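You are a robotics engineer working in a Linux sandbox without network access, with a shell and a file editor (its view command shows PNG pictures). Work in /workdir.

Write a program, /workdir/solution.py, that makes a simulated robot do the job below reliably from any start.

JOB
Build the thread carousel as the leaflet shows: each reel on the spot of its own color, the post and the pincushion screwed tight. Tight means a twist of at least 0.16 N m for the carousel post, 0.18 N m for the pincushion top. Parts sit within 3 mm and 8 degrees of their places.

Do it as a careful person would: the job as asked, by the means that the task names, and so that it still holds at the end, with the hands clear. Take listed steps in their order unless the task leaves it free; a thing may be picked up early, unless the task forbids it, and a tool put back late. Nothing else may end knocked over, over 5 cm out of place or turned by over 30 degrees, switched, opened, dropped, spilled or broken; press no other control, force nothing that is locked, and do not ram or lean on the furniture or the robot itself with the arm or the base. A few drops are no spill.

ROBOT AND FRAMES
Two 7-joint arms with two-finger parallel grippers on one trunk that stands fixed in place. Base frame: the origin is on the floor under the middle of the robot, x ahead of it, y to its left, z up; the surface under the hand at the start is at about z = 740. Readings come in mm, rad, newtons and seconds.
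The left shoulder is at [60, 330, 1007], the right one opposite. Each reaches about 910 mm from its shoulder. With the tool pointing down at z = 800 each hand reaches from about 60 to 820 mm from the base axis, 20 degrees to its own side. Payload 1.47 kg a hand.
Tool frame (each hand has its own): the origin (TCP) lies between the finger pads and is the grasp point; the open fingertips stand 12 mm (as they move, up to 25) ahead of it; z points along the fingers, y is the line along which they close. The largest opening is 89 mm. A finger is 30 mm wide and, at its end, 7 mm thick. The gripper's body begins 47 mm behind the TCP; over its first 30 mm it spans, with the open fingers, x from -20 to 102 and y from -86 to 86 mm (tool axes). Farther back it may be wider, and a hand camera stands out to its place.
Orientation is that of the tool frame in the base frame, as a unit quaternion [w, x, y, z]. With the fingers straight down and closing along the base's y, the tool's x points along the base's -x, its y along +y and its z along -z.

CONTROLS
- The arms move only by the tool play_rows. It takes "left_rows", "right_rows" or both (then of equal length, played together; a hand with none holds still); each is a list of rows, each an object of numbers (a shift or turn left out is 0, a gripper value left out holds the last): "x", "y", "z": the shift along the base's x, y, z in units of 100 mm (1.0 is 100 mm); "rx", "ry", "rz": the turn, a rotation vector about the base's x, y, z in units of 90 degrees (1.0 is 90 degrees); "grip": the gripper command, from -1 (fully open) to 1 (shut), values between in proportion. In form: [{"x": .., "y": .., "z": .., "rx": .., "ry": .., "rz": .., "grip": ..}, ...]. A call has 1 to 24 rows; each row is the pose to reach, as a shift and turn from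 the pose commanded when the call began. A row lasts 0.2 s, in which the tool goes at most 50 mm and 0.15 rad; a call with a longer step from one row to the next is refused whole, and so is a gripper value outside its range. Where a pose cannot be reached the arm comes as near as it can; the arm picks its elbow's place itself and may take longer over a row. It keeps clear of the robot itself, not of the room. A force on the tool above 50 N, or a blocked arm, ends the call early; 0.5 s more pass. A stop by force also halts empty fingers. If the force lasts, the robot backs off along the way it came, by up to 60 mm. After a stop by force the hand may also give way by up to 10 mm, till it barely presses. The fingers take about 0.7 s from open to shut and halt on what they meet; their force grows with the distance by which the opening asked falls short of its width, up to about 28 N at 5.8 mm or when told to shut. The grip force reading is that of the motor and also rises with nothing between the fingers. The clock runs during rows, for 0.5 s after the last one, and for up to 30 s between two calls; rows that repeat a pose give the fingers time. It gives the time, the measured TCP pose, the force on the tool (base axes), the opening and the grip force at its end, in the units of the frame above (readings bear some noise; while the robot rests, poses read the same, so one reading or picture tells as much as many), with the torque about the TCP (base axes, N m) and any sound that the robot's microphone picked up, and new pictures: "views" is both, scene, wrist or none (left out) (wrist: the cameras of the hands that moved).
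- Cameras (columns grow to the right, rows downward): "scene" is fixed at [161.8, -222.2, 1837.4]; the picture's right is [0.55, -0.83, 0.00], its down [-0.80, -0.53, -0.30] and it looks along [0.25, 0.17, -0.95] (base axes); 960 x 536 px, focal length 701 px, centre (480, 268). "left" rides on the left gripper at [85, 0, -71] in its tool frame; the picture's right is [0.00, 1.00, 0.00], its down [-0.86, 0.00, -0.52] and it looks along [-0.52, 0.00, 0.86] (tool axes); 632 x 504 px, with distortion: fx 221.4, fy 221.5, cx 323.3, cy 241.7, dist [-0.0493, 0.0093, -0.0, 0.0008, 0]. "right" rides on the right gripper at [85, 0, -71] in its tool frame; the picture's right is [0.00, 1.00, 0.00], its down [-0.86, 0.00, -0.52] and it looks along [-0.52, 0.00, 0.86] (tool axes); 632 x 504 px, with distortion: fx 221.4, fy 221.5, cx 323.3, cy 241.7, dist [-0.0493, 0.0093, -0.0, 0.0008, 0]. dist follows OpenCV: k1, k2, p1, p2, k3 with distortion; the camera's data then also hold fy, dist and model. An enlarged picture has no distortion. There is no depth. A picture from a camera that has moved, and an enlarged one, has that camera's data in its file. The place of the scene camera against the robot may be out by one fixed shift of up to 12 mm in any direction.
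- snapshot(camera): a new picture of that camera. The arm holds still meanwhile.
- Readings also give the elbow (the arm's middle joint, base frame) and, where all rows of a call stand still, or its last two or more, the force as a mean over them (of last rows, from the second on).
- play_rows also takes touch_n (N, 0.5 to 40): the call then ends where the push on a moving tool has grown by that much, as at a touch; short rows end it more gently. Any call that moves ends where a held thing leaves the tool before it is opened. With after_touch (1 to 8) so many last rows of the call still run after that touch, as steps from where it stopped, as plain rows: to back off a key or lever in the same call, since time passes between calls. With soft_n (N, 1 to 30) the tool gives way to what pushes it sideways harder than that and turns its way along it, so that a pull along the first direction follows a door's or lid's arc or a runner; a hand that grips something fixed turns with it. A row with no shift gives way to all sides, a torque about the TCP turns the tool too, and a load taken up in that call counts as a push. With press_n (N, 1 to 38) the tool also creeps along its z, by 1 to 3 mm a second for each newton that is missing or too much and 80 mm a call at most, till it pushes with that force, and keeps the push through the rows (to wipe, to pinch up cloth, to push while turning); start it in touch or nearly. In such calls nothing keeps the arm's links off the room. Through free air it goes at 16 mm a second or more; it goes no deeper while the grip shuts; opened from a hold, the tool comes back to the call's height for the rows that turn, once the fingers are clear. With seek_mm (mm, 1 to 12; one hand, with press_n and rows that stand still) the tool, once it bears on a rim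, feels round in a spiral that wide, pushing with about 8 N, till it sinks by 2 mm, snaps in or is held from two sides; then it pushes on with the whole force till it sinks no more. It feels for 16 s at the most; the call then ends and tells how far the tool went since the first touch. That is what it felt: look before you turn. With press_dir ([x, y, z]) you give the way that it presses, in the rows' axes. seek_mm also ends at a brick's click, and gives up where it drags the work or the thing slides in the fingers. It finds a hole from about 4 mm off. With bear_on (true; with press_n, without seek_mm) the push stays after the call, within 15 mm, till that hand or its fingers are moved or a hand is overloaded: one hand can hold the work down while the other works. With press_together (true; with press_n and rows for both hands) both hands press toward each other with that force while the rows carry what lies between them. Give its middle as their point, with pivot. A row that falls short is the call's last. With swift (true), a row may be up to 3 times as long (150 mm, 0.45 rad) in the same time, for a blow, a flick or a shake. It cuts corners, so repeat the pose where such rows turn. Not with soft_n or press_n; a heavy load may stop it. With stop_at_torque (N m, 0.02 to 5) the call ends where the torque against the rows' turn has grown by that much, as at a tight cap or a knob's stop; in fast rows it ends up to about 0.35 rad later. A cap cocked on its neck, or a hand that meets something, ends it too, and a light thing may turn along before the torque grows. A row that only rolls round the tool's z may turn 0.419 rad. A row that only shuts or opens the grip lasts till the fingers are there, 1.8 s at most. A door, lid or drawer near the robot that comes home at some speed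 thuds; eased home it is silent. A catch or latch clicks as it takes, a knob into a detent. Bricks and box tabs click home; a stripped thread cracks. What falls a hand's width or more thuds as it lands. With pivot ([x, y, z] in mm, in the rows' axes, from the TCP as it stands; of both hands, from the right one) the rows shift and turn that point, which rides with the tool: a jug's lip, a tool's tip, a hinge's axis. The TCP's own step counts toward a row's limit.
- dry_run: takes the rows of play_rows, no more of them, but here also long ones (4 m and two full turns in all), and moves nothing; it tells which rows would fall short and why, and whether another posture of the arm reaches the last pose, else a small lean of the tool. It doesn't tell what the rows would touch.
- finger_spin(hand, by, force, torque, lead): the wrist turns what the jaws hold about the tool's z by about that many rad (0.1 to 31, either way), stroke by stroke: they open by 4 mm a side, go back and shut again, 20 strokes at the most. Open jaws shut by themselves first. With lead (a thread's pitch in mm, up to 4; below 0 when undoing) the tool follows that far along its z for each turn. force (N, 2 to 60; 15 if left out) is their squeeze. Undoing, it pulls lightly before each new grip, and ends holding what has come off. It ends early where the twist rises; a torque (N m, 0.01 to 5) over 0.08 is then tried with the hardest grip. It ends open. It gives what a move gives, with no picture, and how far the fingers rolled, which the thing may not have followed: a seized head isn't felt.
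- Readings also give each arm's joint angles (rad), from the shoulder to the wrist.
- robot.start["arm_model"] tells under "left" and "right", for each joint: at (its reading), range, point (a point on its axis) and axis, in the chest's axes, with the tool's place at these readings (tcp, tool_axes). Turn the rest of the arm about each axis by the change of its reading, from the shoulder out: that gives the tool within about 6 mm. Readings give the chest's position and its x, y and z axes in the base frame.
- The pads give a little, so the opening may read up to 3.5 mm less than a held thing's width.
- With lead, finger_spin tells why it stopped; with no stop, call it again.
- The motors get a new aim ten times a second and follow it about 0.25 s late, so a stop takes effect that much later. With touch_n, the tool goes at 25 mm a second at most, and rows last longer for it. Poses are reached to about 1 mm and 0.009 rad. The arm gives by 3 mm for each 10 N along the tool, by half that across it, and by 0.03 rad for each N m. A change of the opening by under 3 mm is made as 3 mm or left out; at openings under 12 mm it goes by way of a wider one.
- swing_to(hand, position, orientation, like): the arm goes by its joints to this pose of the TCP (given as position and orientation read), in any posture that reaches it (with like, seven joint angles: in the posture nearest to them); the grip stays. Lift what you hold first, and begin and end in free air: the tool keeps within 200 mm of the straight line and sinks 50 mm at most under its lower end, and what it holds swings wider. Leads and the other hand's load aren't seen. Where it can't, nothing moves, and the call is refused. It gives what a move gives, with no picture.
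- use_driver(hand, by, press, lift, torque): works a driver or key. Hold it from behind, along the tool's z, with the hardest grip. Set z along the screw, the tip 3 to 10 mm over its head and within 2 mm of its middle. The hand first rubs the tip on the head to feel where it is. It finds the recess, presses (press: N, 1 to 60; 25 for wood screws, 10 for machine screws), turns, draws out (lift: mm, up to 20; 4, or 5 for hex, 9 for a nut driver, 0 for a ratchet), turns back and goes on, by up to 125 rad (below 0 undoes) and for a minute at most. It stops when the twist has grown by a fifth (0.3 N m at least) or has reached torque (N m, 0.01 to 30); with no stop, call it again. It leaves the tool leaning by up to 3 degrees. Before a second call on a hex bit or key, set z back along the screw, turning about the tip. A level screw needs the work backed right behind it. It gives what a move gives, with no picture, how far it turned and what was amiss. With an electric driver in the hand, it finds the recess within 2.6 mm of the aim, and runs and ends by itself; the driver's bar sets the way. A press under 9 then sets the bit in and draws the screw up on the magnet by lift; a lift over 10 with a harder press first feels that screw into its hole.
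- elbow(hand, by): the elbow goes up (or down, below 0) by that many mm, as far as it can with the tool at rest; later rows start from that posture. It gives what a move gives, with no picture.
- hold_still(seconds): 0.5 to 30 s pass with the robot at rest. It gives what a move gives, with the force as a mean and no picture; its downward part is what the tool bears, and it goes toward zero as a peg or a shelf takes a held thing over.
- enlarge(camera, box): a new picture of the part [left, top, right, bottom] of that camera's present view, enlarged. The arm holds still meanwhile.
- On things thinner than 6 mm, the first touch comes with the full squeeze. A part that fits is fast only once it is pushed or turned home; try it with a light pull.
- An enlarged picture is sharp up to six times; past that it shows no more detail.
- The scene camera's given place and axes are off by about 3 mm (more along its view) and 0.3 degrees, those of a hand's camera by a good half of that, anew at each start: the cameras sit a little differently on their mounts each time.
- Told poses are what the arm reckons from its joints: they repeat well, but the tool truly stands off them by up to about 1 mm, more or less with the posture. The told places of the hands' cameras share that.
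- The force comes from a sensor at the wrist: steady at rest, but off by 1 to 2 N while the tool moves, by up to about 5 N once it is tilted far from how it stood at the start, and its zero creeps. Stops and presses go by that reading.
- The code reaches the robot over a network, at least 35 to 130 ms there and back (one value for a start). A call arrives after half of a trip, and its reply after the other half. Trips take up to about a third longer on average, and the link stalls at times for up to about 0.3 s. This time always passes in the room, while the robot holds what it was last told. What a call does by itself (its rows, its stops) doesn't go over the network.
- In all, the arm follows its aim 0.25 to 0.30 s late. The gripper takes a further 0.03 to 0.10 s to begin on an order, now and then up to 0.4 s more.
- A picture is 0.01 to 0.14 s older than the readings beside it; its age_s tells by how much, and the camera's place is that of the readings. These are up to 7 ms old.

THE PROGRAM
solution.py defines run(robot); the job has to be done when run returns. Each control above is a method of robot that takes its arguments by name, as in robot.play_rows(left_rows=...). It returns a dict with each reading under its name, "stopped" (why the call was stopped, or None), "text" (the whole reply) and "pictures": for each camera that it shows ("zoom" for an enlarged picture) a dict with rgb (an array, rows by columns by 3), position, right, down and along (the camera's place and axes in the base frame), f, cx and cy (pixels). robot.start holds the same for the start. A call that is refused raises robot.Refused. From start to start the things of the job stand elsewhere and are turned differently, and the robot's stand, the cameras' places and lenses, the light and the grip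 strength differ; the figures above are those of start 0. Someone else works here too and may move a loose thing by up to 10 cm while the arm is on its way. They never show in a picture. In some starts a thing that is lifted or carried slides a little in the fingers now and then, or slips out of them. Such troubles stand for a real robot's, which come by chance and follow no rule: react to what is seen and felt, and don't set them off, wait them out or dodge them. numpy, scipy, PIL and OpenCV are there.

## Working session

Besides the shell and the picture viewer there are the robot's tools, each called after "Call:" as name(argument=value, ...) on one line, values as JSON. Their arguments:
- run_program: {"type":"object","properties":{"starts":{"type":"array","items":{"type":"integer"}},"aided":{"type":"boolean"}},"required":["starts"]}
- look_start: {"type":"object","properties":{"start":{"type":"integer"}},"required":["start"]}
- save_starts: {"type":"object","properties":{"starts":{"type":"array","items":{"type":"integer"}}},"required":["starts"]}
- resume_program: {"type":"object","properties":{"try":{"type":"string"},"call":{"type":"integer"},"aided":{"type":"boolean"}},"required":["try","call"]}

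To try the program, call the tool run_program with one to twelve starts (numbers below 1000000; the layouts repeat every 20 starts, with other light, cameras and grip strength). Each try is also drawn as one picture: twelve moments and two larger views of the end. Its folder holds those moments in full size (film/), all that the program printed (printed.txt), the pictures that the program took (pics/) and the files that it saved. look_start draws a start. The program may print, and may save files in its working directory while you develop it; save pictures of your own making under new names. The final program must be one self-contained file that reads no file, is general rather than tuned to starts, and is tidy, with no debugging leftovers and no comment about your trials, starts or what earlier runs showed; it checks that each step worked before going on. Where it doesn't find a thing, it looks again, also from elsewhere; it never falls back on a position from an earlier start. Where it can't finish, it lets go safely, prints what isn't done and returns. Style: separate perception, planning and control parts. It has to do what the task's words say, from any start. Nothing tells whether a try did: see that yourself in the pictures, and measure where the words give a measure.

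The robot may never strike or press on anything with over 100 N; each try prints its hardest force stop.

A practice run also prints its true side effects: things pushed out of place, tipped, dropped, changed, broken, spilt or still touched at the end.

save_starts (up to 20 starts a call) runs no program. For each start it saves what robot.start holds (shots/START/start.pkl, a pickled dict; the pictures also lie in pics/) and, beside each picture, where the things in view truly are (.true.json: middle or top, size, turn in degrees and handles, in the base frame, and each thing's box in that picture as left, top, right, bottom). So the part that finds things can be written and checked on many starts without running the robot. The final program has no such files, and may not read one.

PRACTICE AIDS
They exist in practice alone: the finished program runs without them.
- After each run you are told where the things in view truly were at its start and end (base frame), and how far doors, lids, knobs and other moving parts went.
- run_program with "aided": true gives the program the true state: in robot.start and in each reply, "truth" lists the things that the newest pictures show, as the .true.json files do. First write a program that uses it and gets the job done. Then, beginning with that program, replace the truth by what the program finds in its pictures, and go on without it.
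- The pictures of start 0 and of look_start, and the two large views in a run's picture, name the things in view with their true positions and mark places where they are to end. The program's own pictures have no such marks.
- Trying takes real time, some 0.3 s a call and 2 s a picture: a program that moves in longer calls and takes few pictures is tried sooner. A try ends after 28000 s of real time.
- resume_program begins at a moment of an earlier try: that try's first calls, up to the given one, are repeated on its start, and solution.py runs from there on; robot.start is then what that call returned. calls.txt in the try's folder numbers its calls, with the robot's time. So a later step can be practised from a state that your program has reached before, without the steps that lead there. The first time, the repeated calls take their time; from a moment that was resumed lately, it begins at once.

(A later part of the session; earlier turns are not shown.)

```bash
cd /workdir && grep -v "^ *$" runs/022_start7/printed.txt | cut -c1-260
```

```text
start [0.6, 0.6, 0.4] [-0.1, -0.12, -0.08] br429,49,867/0/-178 br518,50,867/0/-100 ri475,50,881/0/36 up474,50,860/0/-30 wo452,11,862/0/55 wo452,89,862/0/-64 wo496,11,862/0/163 wo497,88,862/0/179
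1 [-0.6, 0.3, 0.3] [-0.07, -0.14, 0.15] br430,50,867/0/-178 br518,50,867/0/-100 ri475,50,881/0/36 up475,50,860/0/-30 wo452,11,862/0/55 wo452,89,862/0/-64 wo497,11,862/0/163 wo497,88,862/0/179
2 [-0.9, 0.5, -0.1] [-0.07, -0.12, 0.23] br445,69,865/90/86 br521,44,867/0/-105 ri475,49,881/0/32 up474,50,860/0/-34 wo449,12,862/0/33 wo455,91,862/0/-113 wo494,10,862/0/150 wo499,88,862/0/158
3 [-0.7, 0.4, -0.2] [-0.07, -0.1, 0.25] br445,69,865/90/86 br521,44,867/0/-105 ri475,49,881/0/32 up474,50,860/0/-34 wo449,12,862/0/33 wo455,91,862/0/-113 wo494,10,862/0/150 wo499,88,862/0/158
4 [-0.7, 0.5, -0.2] [-0.09, -0.11, 0.25] br445,69,865/90/86 br521,44,867/0/-105 ri475,49,881/0/32 up474,50,860/0/-34 wo449,12,862/0/33 wo455,91,862/0/-113 wo494,10,862/0/150 wo499,88,862/0/158
5 [-1.0, 0.1, -0.2] [-0.05, -0.14, 0.39] br445,69,865/90/86 br521,44,867/0/-106 ri475,50,881/0/32 up474,50,860/0/-34 wo449,13,862/0/33 wo455,91,862/0/-113 wo494,10,862/0/150 wo499,88,862/0/158
open [-1.0, 0.3, -0.1] [-0.05, -0.14, 0.0] br445,69,865/90/86 br521,44,867/0/-105 ri475,49,881/0/32 up474,50,860/0/-34 wo449,12,862/0/33 wo455,91,862/0/-113 wo494,10,862/0/150 wo499,88,862/0/158
wait [-0.9, 0.4, -0.1] [-0.06, -0.14, 0.0] br445,69,865/90/86 br521,44,867/0/-105 ri475,49,881/0/32 up474,50,860/0/-34 wo449,12,862/0/33 wo455,91,862/0/-113 wo494,10,862/0/150 wo499,88,862/0/158
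```

```bash
cd /workdir; wc -l src/*.py; cat dev/build.sh; cat dev/p9.py
```

```text
   13 src/00_head.py
   80 src/10_geometry.py
  108 src/15_shapes.py
  204 src/20_parts.py
  253 src/30_vision.py
  169 src/40_finding.py
  128 src/45_bench.py
   81 src/50_stance.py
  149 src/55_plan.py
  118 src/60_arm.py
  386 src/70_skills.py
  106 src/80_job.py
 1795 total
#!/bin/bash
# build.sh [extra files...] : dev build with hooks;  build.sh final : clean build
cd /workdir
if [ "$1" = final ]; then cat src/*.py > solution.py; else cat src/*.py "$@" dev/hooks.py > solution.py; fi
python -m py_compile solution.py && wc -l solution.py
np.set_printoptions(precision=2, suppress=True, linewidth=200)
def run(robot):
    arm = Arm(robot, "left") if "arm_model" in robot.start and "left" in robot.start.get("pictures", {}) else None
    if arm is None:
        robot.start["pictures"] = robot.snapshot(camera="left")["pictures"]; arm = Arm(robot, "left")
    def show(tag):
        T = robot.snapshot(camera="scene")["truth"] + robot.snapshot(camera="left")["truth"]
        seen = sorted({(t["name"][:2], *map(int, t["centre"]), t["tilt"], int(t["yaw"])) for t in T if t["name"] in ("brass thimble", "upper tier", "wound bobbin", "ribbon roll")})
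        print(tag, arm.read("ft_force"), arm.read("torque"), " ".join("%s%d,%d,%d/%d/%d" % s for s in seen))
    show("start"); start = arm.aim; axis = np.array([474.5, 49.5, 0])
    for k in range(1, 6):
        arm.play([turned(start, -0.05 * k * Z, axis)] * 2); show(k)
    arm.open(71); show("open")
    arm.call("hold_still", seconds=3); show("wait")
    print(" " * 3000)
```

```bash
cd /workdir; cat src/00_head.py src/10_geometry.py src/15_shapes.py src/20_parts.py
```

```text
import math
from copy import copy
from dataclasses import dataclass
from functools import cached_property, partial
from itertools import combinations

import cv2
import numpy as np
from scipy.optimize import least_squares, linear_sum_assignment
from scipy.spatial import cKDTree
from scipy.spatial.transform import Rotation


# =============================================================================
# Geometry. Poses are 4 x 4 matrices; lengths are in mm, angles in rad.
# =============================================================================

X, Y, Z = np.eye(3)
DEG = math.pi / 180


def unit(v):
    return v / np.maximum(np.linalg.norm(v, axis=-1, keepdims=True), 1e-12)


def wrap(angle):
    return (angle + math.pi) % math.tau - math.pi


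def heading(angle):
    return np.array([math.cos(angle), math.sin(angle), 0.0])


def azimuth(v):
    return math.atan2(v[1], v[0])


def rotation(vector):
    return cv2.Rodrigues(np.asarray(vector, float))[0]


def rotation_vector(matrix):
    return Rotation.from_matrix(matrix).as_rotvec()


def turn_between(a, b):
    """The smallest rotation vector that takes the direction a to the direction b."""
    axis = np.cross(a, b)
    return unit(axis) * math.atan2(np.linalg.norm(axis), np.dot(a, b))


def make_pose(position=(0, 0, 0), axes=np.eye(3)):
    pose = np.eye(4)
    pose[:3, :3], pose[:3, 3] = axes, position
    return pose


def upright(position, yaw=0.0):
    return make_pose(position, rotation(yaw * Z))


def inverse(pose):
    return make_pose(-pose[:3, :3].T @ pose[:3, 3], pose[:3, :3].T)


def transform(pose, points):
    return np.asarray(points, float) @ pose[:3, :3].T + pose[:3, 3]


def shifted(pose, shift):
    return make_pose(pose[:3, 3] + shift, pose[:3, :3])


def turned(pose, vector, centre):
    """The pose after a turn by a rotation vector about a point."""
    turn = rotation(vector)
    return make_pose(centre + turn @ (pose[:3, 3] - centre), turn @ pose[:3, :3])


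def lean(pose):
    """The angle between a pose's z axis and the vertical."""
    return math.acos(np.clip(pose[2, 2], -1, 1))


def flat_distance(a, b):
    return math.hypot(a[0] - b[0], a[1] - b[1])




def difference(start, goal):
    """The shift and the rotation vector that lead from one pose to another."""
    return goal[:3, 3] - start[:3, 3], rotation_vector(goal[:3, :3] @ start[:3, :3].T)
class Lathe:
    """A body of revolution about a line parallel to z.

    Its profile runs from the bottom to the top. A row is (radius, height, material of the face
    that leads on to the next row). Rows listed in `smooth` show no crease, only an outline.
    """

    def __init__(self, profile, smooth=(), at=(0.0, 0.0)):
        self.profile = profile
        self.r, self.z = np.array([row[:2] for row in profile], float).T
        self.materials = [row[2] for row in profile[:-1]]
        self.at = np.array([at[0], at[1], 0.0])
        self.smooth = smooth
        steps = np.column_stack([np.diff(self.r), np.diff(self.z)])
        self.lengths = np.linalg.norm(steps, axis=1)
        self.normals = unit(steps[:, ::-1] * [1, -1])
        self.levels = np.linspace(self.z.min(), self.z.max(), 400)
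        self.radii = np.zeros_like(self.levels)
        for i in np.flatnonzero(steps[:, 1] > 0):
            between = np.interp(self.levels, self.z[i:i + 2], self.r[i:i + 2], left=0, right=0)
            self.radii = np.maximum(self.radii, between)

    def moved(self, shift):
        return Lathe([(radius, height + shift[2], *rest) for radius, height, *rest in self.profile], self.smooth, self.at + shift)

    @staticmethod
    def _around(radius, spacing):
        count = max(6, int(math.tau * radius / spacing))
        angles = (np.arange(count) + 0.37) * math.tau / count
        return np.column_stack([np.cos(angles), np.sin(angles), np.zeros(count)])

    def _along(self, face, spacing):
        count = max(1, round(self.lengths[face] / spacing))
        share = (np.arange(count) + 0.5) / count
        return (np.interp(share, (0, 1), values[face:face + 2]) for values in (self.r, self.z))

    def _normal(self, face, outward):
        radial, axial = self.normals[np.clip(face, 0, len(self.normals) - 1)]
        return radial * outward + axial * Z

    def faces(self, spacing):
        """Yields (material, points, normals, area of each point) for rings that cover the surface."""
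        for face, material in enumerate(self.materials):
            radii, heights = self._along(face, spacing)
            for radius, height in zip(radii, heights):
                outward = self._around(radius, spacing)
                area = math.tau * radius * self.lengths[face] / (len(radii) * len(outward))
                yield material, self.at + radius * outward + height * Z, self._normal(face, outward), area

    def edges(self, eye, spacing):
        """Yields (points, tangents) along the creases and outlines that face the eye."""
        for i in np.flatnonzero(self.r > 0):
            outward = self._around(self.r[i], spacing)
            ring = self.at + self.r[i] * outward + self.z[i] * Z
            below, above = ((self._normal(face, outward) * (eye - ring)).sum(1) > 0 for face in (i - 1, i))
            seen = below != above if i in self.smooth else below | above
            yield ring[seen], np.cross(Z, outward[seen])
        offset = eye - self.at
        for face in np.flatnonzero((self.normals[:, 0] > 0.05) & (self.lengths > 0.8 * spacing)):
            radial, axial = self.normals[face]
            cosine = (self.r[face] - axial / radial * (offset[2] - self.z[face])) / (math.hypot(*offset[:2]) + 1e-6)
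            if abs(cosine) < 1:
                radii, heights = self._along(face, spacing)
                for side in (-1, 1):
                    outward = heading(azimuth(offset) + side * math.acos(cosine))
                    line = self.at + np.outer(radii, outward) + np.outer(heights, Z)
                    yield line, np.tile(radial * Z - axial * outward, (len(line), 1))

    def hides(self, points, eye, slack=0.25):
        """Which of the points lie behind this body, as seen from the eye."""
        hidden = np.zeros(len(points), bool)
        if self.levels[-1] - self.levels[0] <= 2 * slack:
            return hidden
        rays, start = unit(eye - points), points - self.at
        flat = np.maximum((rays[:, :2] ** 2).sum(1), 1e-9)
        nearest = -(start[:, :2] * rays[:, :2]).sum(1) / flat
        miss = ((start[:, :2] + nearest[:, None] * rays[:, :2]) ** 2).sum(1)
        half = np.sqrt(np.maximum(self.r.max() ** 2 - miss, 0) / flat)
        rise = np.where(np.abs(rays[:, 2]) < 1e-6, 1e-6, rays[:, 2])
        low, high = np.sort([(self.levels[0] + slack - start[:, 2]) / rise,
                             (self.levels[-1] - slack - start[:, 2]) / rise], axis=0)
        enter = np.maximum(np.maximum(nearest - half, low), 0)
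        leave = np.minimum(nearest + half, high)
        crossing = np.flatnonzero(leave > enter)
        if len(crossing):
            depth = np.linspace(enter[crossing], leave[crossing], 24).T
            path = start[crossing, None] + depth[..., None] * rays[crossing, None]
            radius = np.minimum(np.interp(path[..., 2] - slack, self.levels, self.radii),
                                np.interp(path[..., 2] + slack, self.levels, self.radii))
            hidden[crossing] = (np.hypot(path[..., 0], path[..., 1]) < radius - slack).any(1)
        return hidden


def box_distances(points, boxes):
    """Distance of each point from each axis-aligned box, given as (low corner, high corner)."""
    outside = np.maximum(boxes[:, 0] - points[:, None], points[:, None] - boxes[:, 1])
    return np.linalg.norm(np.maximum(outside, 0), axis=2) + np.minimum(outside.max(2), 0)


def boxes_hide(points, eye, boxes):
    """Which of the points lie behind any of the boxes, as seen from the eye."""
    rays = points - eye
    rays = np.where(np.abs(rays) < 1e-9, 1e-9, rays)[:, None]
    low, high = (boxes[:, 0] - eye) / rays, (boxes[:, 1] - eye) / rays
    enter, leave = np.minimum(low, high).max(2), np.maximum(low, high).min(2)
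    return ((enter < leave) & (enter < 1) & (leave > 0)).any(1)


# =============================================================================
# The kit, the leaflet's plan, and the hand
# =============================================================================

class Kind:
    """A sort of part. Its origin is the middle of its foot, its z axis points up when it is mounted.

    marks    patches by which it is first noticed: (materials, radius, height)
    grip     (width between the pads, height of the fingertips) when it is taken from above
    waist    (width, height) at which it is taken when it lies on its side
    leans    angles of its axis from the vertical at which it can rest, other than upright
    repeats  how often its looks repeat in one turn about its axis; 0 if it is round
    squeeze  the share of its width that it keeps in the grip
    """

    def __init__(self, name, solids, marks, grip=None, waist=None, leans=(), repeats=0, squeeze=1.0):
        self.name, self.solids, self.marks = name, solids, marks
        self.grip, self.waist, self.repeats, self.squeeze = grip, waist, repeats, squeeze
        self.leans = [angle * DEG for angle in leans]
        self.radius = solids[0].r.max()
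        self.height = max(solid.z.max() for solid in solids)
        self.size = math.hypot(self.radius, self.height / 2)
        self.middle = self.height / 2 * Z
        rings = [ring for solid in solids for ring in solid.faces(self.size / 6) if ring[0]]
        counts = [len(ring[1]) for ring in rings]
        self.skin_materials = np.repeat([ring[0] for ring in rings], counts)
        self.skin_points = np.vstack([ring[1] for ring in rings])
        self.skin_normals = np.vstack([ring[2] for ring in rings])
        self.skin_areas = np.repeat([ring[3] for ring in rings], counts)
        self.hull = np.vstack([ring[1] for solid in solids for ring in solid.faces(6)])

    def hides(self, points, eye):
        return np.any([solid.hides(points, eye) for solid in self.solids], axis=0)

    def resting(self, place, tip=0.0, yaw=0.0):
        """The pose with the middle over the place, resting at its height, the axis tipped toward the yaw."""
        axes = rotation(yaw * Z) @ rotation(tip * Y)
        lowest = min((solid.z * math.cos(tip) - (solid.r + np.linalg.norm(solid.at)) * math.sin(tip)).min()
                     for solid in self.solids)
        return make_pose(place - (axes @ self.middle) * [1, 1, 0] - lowest * Z, axes)


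def spool(bore, rim, core, flange, height, material, winding):
    return Lathe([(0, 0, "bore"), (bore, 0, material), (rim, 0, material), (rim, flange, material),
                  (core, flange, winding), (core, height - flange, material), (rim, height - flange, material),
                  (rim, height, material), (bore, height, "bore"), (0, height)], smooth=(3, 5))


def peg(radius, foot, shoulder, tip, top, material, at=(0, 0)):
    return Lathe([(radius, foot, material), (radius, shoulder, material), (tip, top, material), (0, top)], (1,), at)


TABLE_LEVEL = 740.0
COLOURS = ("teal", "blue", "purple", "pink", "red", "orange", "yellow", "green")
BASE_TOP, STUD_TOP, BASE_PEG_TOP, SPOT_RADIUS = 24.0, 38.0, 60.0, 21.4
TIER_TOP, TIER_PEG_TOP, POST_SHOULDER = 7.0, 21.0, 85.0
SPOTS = [74.0 * heading(k * math.tau / 8) + BASE_TOP * Z for k in range(8)]
TIER_PEGS = [45.0 * heading(k * math.tau / 6) + TIER_TOP * Z for k in range(6)]

BASE = Kind("base",
            [Lathe([(0, 0, None), (100.5, 0, "wood"), (102.5, 2, "wood"), (102.5, 22, "wood"),
                    (100.7, BASE_TOP, "wood"), (51, BASE_TOP, "wood"), (0, BASE_TOP)], smooth=(1, 2, 3, 4, 5)),
             peg(3.75, BASE_TOP, 37, 3, STUD_TOP, None)]
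            + [peg(3, BASE_TOP, 57, 1.5, BASE_PEG_TOP, None, spot) for spot in SPOTS]
            + [Lathe([(SPOT_RADIUS, BASE_TOP, None), (0, BASE_TOP)], at=spot) for spot in SPOTS],
            marks=[(("wood",) + COLOURS, 95, BASE_TOP)], repeats=8)
POST = Kind("post",
            [Lathe([(0, 0, "bore"), (4.5, 0, "wood"), (18.2, 0, "wood"), (18.9, 0.8, "wood"), (18.9, 15.5, "wood"),
                    (18.1, 16.2, "wood"), (14.7, 16.2, "wood"), (14.7, 21, "wood"), (10.9, 27.7, "wood"),
                    (13.3, 49.6, "wood"), (11, 73.2, "wood"), (14.9, 78, "wood"), (14.9, POST_SHOULDER, "wood"),
                    (4, POST_SHOULDER, None), (4, 147, "steel"), (4, 157.2, "steel"), (3, 159, "steel"), (0, 159)],
                   smooth=(2, 5, 6, 7, 8, 9, 10, 15))],
            marks=[(("wood",), 16, 25)], grip=(8, 118), waist=(26.6, 50), leans=(93.4,))
REEL = Kind("reel", [spool(3.55, 16, 15, 4, 46, "beech", "thread")],
            marks=[(("beech",), 14, 46), (COLOURS, 12, 25)], grip=(32, 22), waist=(32, 33), leans=(90,))
TIER = Kind("upper tier",
            [Lathe([(0, 0, "bore"), (4.5, 0, "wood"), (60, 0, "wood"), (60, 6.2, "wood"), (59.2, TIER_TOP, "wood"),
                    (15, TIER_TOP, "wood"), (15, 21.3, "wood"), (14.3, 22, "wood"), (4.9, 22, "bore"), (0, 22)],
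                   smooth=(4, 7))]
            + [peg(2.4, TIER_TOP, 18.5, 1.1, TIER_PEG_TOP, None, place) for place in TIER_PEGS],
            marks=[(("wood",), 55, TIER_TOP)], grip=(30, 9.5), repeats=6)
BLACK_BOBBIN, WHITE_BOBBIN = (Kind(f"{shade} bobbin", [spool(2.95, 10.5, 9.5, 1, 12, shade, shade)],
                                   marks=[((shade,), 9, 12), (("bore",), 3, 12)], grip=(21, 2), waist=(21, 6), leans=(90,))
                              for shade in ("black", "white"))
THIMBLE = Kind("thimble",
               [Lathe([(0, 0, None), (9.7, 0, "brass"), (9.7, 2, "brass"), (9, 3.3, "brass"), (8, 19, "brass"),
                       (5, 22, "brass"), (0, 22)], smooth=(2, 3, 5))],
               marks=[(("brass",), 7, 14)], grip=(18, 5), waist=(18, 11), leans=(95.5,))
RIBBON = Kind("ribbon roll", [spool(4.5, 25.7, 24.7, 2, 20, "white", "ribbon")],
              marks=[(("bore",), 4.5, 20), (("ribbon",), 10, 20)], grip=(52, 9), waist=(52, 10),
              leans=(90,), squeeze=0.96)
TAPE = Kind("tape measure",
            [Lathe([(0, 0, "bore"), (4.55, 0, "yellow"), (23.3, 0, "yellow"), (24, 0.8, "yellow"), (24, 19.2, "yellow"),
                    (23.3, 20, "yellow"), (4.9, 20, "bore"), (0, 20)], smooth=(2, 4))],
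            marks=[(("yellow",), 21, 20)], grip=(48, 5), waist=(48, 10), leans=(90,))
PINCUSHION = Kind("pincushion",
                  [Lathe([(0, 0, "wood"), (15.6, 0, "wood"), (15.6, 16, "red"), (25.1, 23.1, "red"), (26.8, 33.9, "red"),
                          (21, 45.3, "red"), (10.3, 49, None), (0, 49)], smooth=(2, 3, 4, 5, 6))],
                  marks=[(("red",), 22, 36)], grip=(53.6, 22), waist=(53.6, 32), leans=(68,))
KIT = {BASE: 1, TIER: 1, POST: 1, PINCUSHION: 1, TAPE: 1, RIBBON: 1, REEL: 8, THIMBLE: 2, BLACK_BOBBIN: 2,
       WHITE_BOBBIN: 2}


class Thing:
    """One part and where it is: in the room, or on the part that carries it."""

    def __init__(self, kind, pose, colour=None, carrier=None):
        self.kind, self.local, self.colour, self.carrier = kind, pose, colour, carrier

    def __str__(self):
        return f"{self.colour} {self.kind.name}" if self.colour else self.kind.name

    @property
    def pose(self):
        return self.carrier.pose @ self.local if self.carrier else self.local

    @pose.setter
    def pose(self, pose):
        self.local = inverse(self.carrier.pose) @ pose if self.carrier else pose

    @property
    def middle(self):
        return transform(self.pose, self.kind.middle)

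    @property
    def top(self):
        return self.hull()[:, 2].max()

    @property
    def standing(self):
        return lean(self.pose) < 25 * DEG

    def hull(self):
        return transform(self.pose, self.kind.hull)

    def covers(self, points):
        """Which of the points lie in or close to the cylinder that holds it."""
        local = transform(inverse(self.pose), points) - self.kind.middle
        return ((np.hypot(local[..., 0], local[..., 1]) < self.kind.radius + 5)
                & (np.abs(local[..., 2]) < self.kind.height / 2 + (25 if self.standing else 5)))

    def hides(self, points, eye):
        into = inverse(self.pose)
        return self.kind.hides(transform(into, points), transform(into, eye))


@dataclass
class Step:
    """A step of the leaflet: the part, where it sits on its carrier, and how far the peg or rod reaches above that."""
    kind: Kind
    carrier: Kind
    place: np.ndarray
    depth: float
    colour: str = None
    twist: float = 0.0
    part: Thing = None
    done: bool = False

    @property
    def skew(self):
        """How far the mounted part is turned from its place."""
        return azimuth((inverse(self.place) @ self.part.local)[:3, 0])

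    def __str__(self):
        return f"{self.colour} {self.kind.name}" if self.colour else self.kind.name


def leaflet_steps(spot_colours):
    """The steps in the leaflet's order. The tier's pegs are counted anticlockwise from the teal spot's side."""
    teal = rotation(azimuth(SPOTS[spot_colours.index("teal")]) * Z)
    on_tier = ((BLACK_BOBBIN, 2), (BLACK_BOBBIN, 5), (WHITE_BOBBIN, 1), (WHITE_BOBBIN, 4), (THIMBLE, 0), (THIMBLE, 3))
    stack = POST_SHOULDER + np.cumsum([0, TIER.height, RIBBON.height, TAPE.height])
    tier, ribbon, tape, top = (Step(kind, POST, upright(height * Z), POST.height - height)
                               for kind, height in zip((TIER, RIBBON, TAPE, PINCUSHION), stack))
    top.twist = 0.18
    return ([Step(POST, BASE, make_pose(BASE_TOP * Z, teal), STUD_TOP - BASE_TOP, twist=0.16)]
            + [Step(REEL, BASE, upright(SPOTS[spot_colours.index(colour)]), BASE_PEG_TOP - BASE_TOP, colour)
               for colour in ("blue", "teal", "green", "yellow", "orange", "red", "pink", "purple")]
            + [tier] + [Step(kind, TIER, upright(TIER_PEGS[peg]), TIER_PEG_TOP - TIER_TOP) for kind, peg in on_tier]
            + [ribbon, tape, top])


FULL_GAP = 88.8
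TOOL_DOWN = np.diag([-1.0, 1.0, -1.0])
HAND_BODY = [((-27, -53, -100), (27, 53, -46)), ((-38, -50, -185), (38, 50, -100)),
             ((-61, -18, -122), (-30, 18, -80)), ((-55, -55, -300), (55, 55, -185))]
HAND_CAMERA = [((74, -24, -103), (113, 24, -60)), ((35, -10, -130), (85, 10, -86))]


def fingertip(gap):
    """How far the fingertips stand ahead of the TCP: they swing on 55 mm links."""
    return math.sqrt(55 ** 2 - (gap / 2 - 8.9) ** 2) - 30


def hand_boxes(gap, camera=True):
    """The hand as boxes in the tool frame."""
    tip, boxes = fingertip(gap), []
    for half_width, inner, outer, front, back in ((15, 0, 7, 0, 45), (9, 7, 14, 11, 45), (15, 0, 23, 38, 62),
                                                  (7, 0, 36, 52, 72), (7, 0, 50, 66, 100)):
        boxes += [((-half_width, gap / 2 + inner, tip - back), (half_width, gap / 2 + outer, tip - front)),
                  ((-half_width, -gap / 2 - outer, tip - back), (half_width, -gap / 2 - inner, tip - front))]
    return np.array(boxes + HAND_BODY + (HAND_CAMERA if camera else []), float)
```

```bash
cd /workdir; cat src/60_arm.py src/80_job.py
```

```text
# =============================================================================
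# Control: one arm with its gripper and its camera
# =============================================================================

class Trouble(Exception):
    """A step has not worked out."""


class Refusal(Trouble):
    """The robot has not taken an order."""


class Arm:
    ROWS_A_CALL = 24

    def __init__(self, robot, side):
        self.robot, self.side, self.reading = robot, side, dict(robot.start)
        chest = make_pose(robot.start["chest position"], np.transpose(robot.start["chest axes"]))
        self.linkage = Linkage(transform(chest, robot.start["arm_model"][side]["point"][0]))
        self.camera, self.lens = Camera(), robot.start["pictures"][side]
        self.mount = inverse(self.pose) @ camera_pose(self.lens)
        self.aim, self.stopped = self.pose, None

    def read(self, name):
        return self.reading[f"{self.side}_{name}"]

    @property
    def pose(self):
        w, x, y, z = self.read("orientation")
        return make_pose(self.read("position"), Rotation.from_quat([x, y, z, w]).as_matrix())

    @property
    def gap(self):
        return self.read("finger_gap")

    def call(self, control, **arguments):
        try:
            reply = getattr(self.robot, control)(**arguments)
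        except self.robot.Refused as refusal:
            raise Refusal(f"the {self.side} arm refused: {refusal}") from refusal
        self.reading.update(reply)
        self.stopped = reply["stopped"]
        return reply

    def rows(self, poses):
        steps = (difference(self.aim, pose) for pose in poses)
        return [dict(zip(("x", "y", "z", "rx", "ry", "rz"), [*map(float, shift / 100), *map(float, vector / (90 * DEG))]))
                for shift, vector in steps]

    def reaches(self, *goals):
        """Whether the arm can go through these poses in turn."""
        poses = []
        for start, goal in zip((self.aim, *goals), goals):
            poses += self.linkage.way(start, goal, 200, 1.2)
        return "fall short" not in self.robot.dry_run(**{f"{self.side}_rows": self.rows(poses[:24])})["text"]

    def play(self, poses, **options):
        """Plays poses as rows, and keeps track of the pose that the arm aims at. False if the rows were stopped."""
        self.call("play_rows", **{f"{self.side}_rows": self.rows(poses)}, **options)
        shift, vector = difference(poses[-1], self.pose)
        if self.stopped or np.linalg.norm(shift) > 1.5 or np.linalg.norm(vector) > 0.015:
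            self.aim = self.pose
        else:
            self.aim = shifted(turned(poses[-1], 0.25 * vector, poses[-1][:3, 3]), 0.25 * shift)
        return not self.stopped

    def advance(self, goal, step=ROW_SHIFT, turn=ROW_TURN, **options):
        """Moves toward a pose. False if something stopped the hand."""
        poses = self.linkage.way(self.aim, goal, step, turn) + [goal]
        calls = np.array_split(poses, math.ceil(len(poses) / self.ROWS_A_CALL))
        return all(self.play(part, **options) for part in calls)

    def move(self, goal, **options):
        """Moves to a pose and checks that the hand has got there."""
        if not self.advance(goal, **options):
            raise Trouble(f"the {self.side} hand was stopped: {self.stopped}")
        shift, vector = difference(goal, self.pose)
        if np.linalg.norm(shift) > 4 or np.linalg.norm(vector) > 0.05:
            raise Trouble(f"the {self.side} hand fell short by {np.linalg.norm(shift):.0f} mm")

    def roll(self, goal):
        """Moves to a pose that differs mainly by a roll of the wrist; briskly if the robot takes it for a pure one."""
        try:
            self.move(goal, turn=FAST_ROLL)
        except Refusal:
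            self.move(goal)

    def swing(self, goal):
        """Goes to a pose by the joints, into the usual posture."""
        x, y, z, w = map(float, Rotation.from_matrix(goal[:3, :3]).as_quat())
        self.call("swing_to", hand=self.side, position=goal[:3, 3].tolist(), orientation=[w, x, y, z],
                  like=self.linkage.posture(goal))
        self.aim = self.pose

    def open(self, gap):
        self.call("play_rows", **{f"{self.side}_rows": [{"grip": 1 - 2 * min(gap / FULL_GAP, 1.0)}]})

    def shut(self):
        self.open(0)

    def enlarge(self, box):
        picture = self.call("enlarge", camera=self.side, box=[float(edge) for edge in box])["pictures"]["zoom"]
        return View(picture, self.camera, self.pose, self.gap)

    def look(self, points, margin=15.0):
        """A view that frames the points with a margin, as far as the camera sees them."""
        local = transform(inverse(self.pose @ self.mount), points)
        local[:, 2] = np.maximum(local[:, 2], 0.45 * np.linalg.norm(local, axis=1))
        lens, size = self.lens, np.array(self.lens["rgb"].shape[1::-1])
        matrix = np.array([[lens["f"], 0, lens["cx"]], [0, lens["f"], lens["cy"]], [0, 0, 1]])
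        pixels = cv2.projectPoints(local, np.zeros(3), np.zeros(3), matrix, np.array(lens["dist"], float))[0][:, 0]
        border = margin * lens["f"] / np.median(local[:, 2])
        low, high = np.clip(pixels.min(0) - border, 0, size), np.clip(pixels.max(0) + border, 0, size)
        half = size / 2 * np.clip(((high - low) / size).max(), 1 / 6, 0.99)
        centre = np.clip((low + high) / 2, half + 1, size - half - 1)
        return self.enlarge([*(centre - half), *(centre + half)])


# =============================================================================
# The job
# =============================================================================

ATTEMPTS = 4


class Job:
    def __init__(self, robot):
        self.bench = Bench()
        self.hands = [Hand(robot, side, self.bench) for side in ("left", "right")]
        self.steps = []

    def engage(self, hand):
        """Gets the other arm out of the way, and this one into its usual posture."""
        for other in self.hands:
            if other is not hand:
                other.park()
        if abs(hand.arm.read("joint angles")[2]) > 1.3:
            log(" posture", hand.arm.read("joint angles"))
            hand.park()
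            hand.wake()
        return hand

    def review(self):
        views = [view for hand in self.hands for view in self.engage(hand).survey()]
        before = list(self.bench.things)
        self.bench.forget_loose_parts()
        self.bench.take_stock(views)
        log("stock", [k.name for k in self.bench.missing()], views[0].name)
        log([(str(t), t.middle.round().tolist(), round(lean(t.pose) / DEG), round(float(t.quality), 2)) for t in self.bench.things
             if not t.carrier and not any(o.kind is t.kind and np.linalg.norm(o.middle - t.middle) < 8 for o in before)])

    def prepare(self):
        for hand in self.hands:
            hand.wake()
        self.review()
        for hand in self.hands[::-1]:
            self.engage(hand).calibrate()
        self.steps = leaflet_steps(self.bench.spot_colours)

    def handiest(self, thing):
        return sorted(self.hands, key=lambda hand: -hand.sign * thing.middle[1])

    def fetch(self, step):
        """Takes the part for a step from the table, and returns the hand that holds it."""
        part = next((thing for thing in self.bench.things
                     if thing.kind is step.kind and thing.colour == step.colour and not thing.carrier), None)
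        if not part:
            raise Trouble(f"no {step} is to be seen")
        hands = self.handiest(part)
        if not part.standing and not any(self.engage(hand).stand_up(part) for hand in hands):
            raise Trouble(f"neither hand can stand the {part} up")
        hand = next((hand for hand in hands if self.engage(hand).pick(part)), None)
        if not hand:
            raise Trouble(f"neither hand can get at the {part}")
        return hand

    def at_work(self):
        """The hand that is over the table, or else the one that is nearer to the carousel."""
        return self.engage(min(self.handiest(self.bench.first(BASE)), key=lambda hand: hand.parked))

    def do(self, step):
        if step.kind is RIBBON:
            self.at_work().square(next(step for step in self.steps if step.kind is TIER))
        if not step.part:
            self.fetch(step).mount(step)
        if step.twist:
            self.at_work().screw(step)
        step.done = True

    def build(self):
        for step in self.steps:
            for attempt in range(ATTEMPTS):
                if step.done:
                    break
                checkpoint(self, step)
                try:
                    self.do(step)
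                except Trouble as trouble:
                    print(f"TROUBLE {step}: {trouble}")
                    for hand in self.hands:
                        hand.withdraw()
                    self.review()
            if not step.done:
                break
        else:
            hand, step = self.at_work(), next(step for step in self.steps if step.kind is TIER)
            hand.look_from(step.part, 230, 1.5)
            hand.sight(step.part)
            log("FINAL skew", step.skew / DEG)
        for hand in self.hands:
            hand.park()
        print("NOT DONE", [str(step) for step in self.steps if not step.done])


def checkpoint(job, step):
    pass


def run(robot):
    job = Job(robot)
    job.prepare()
    job.build()
```

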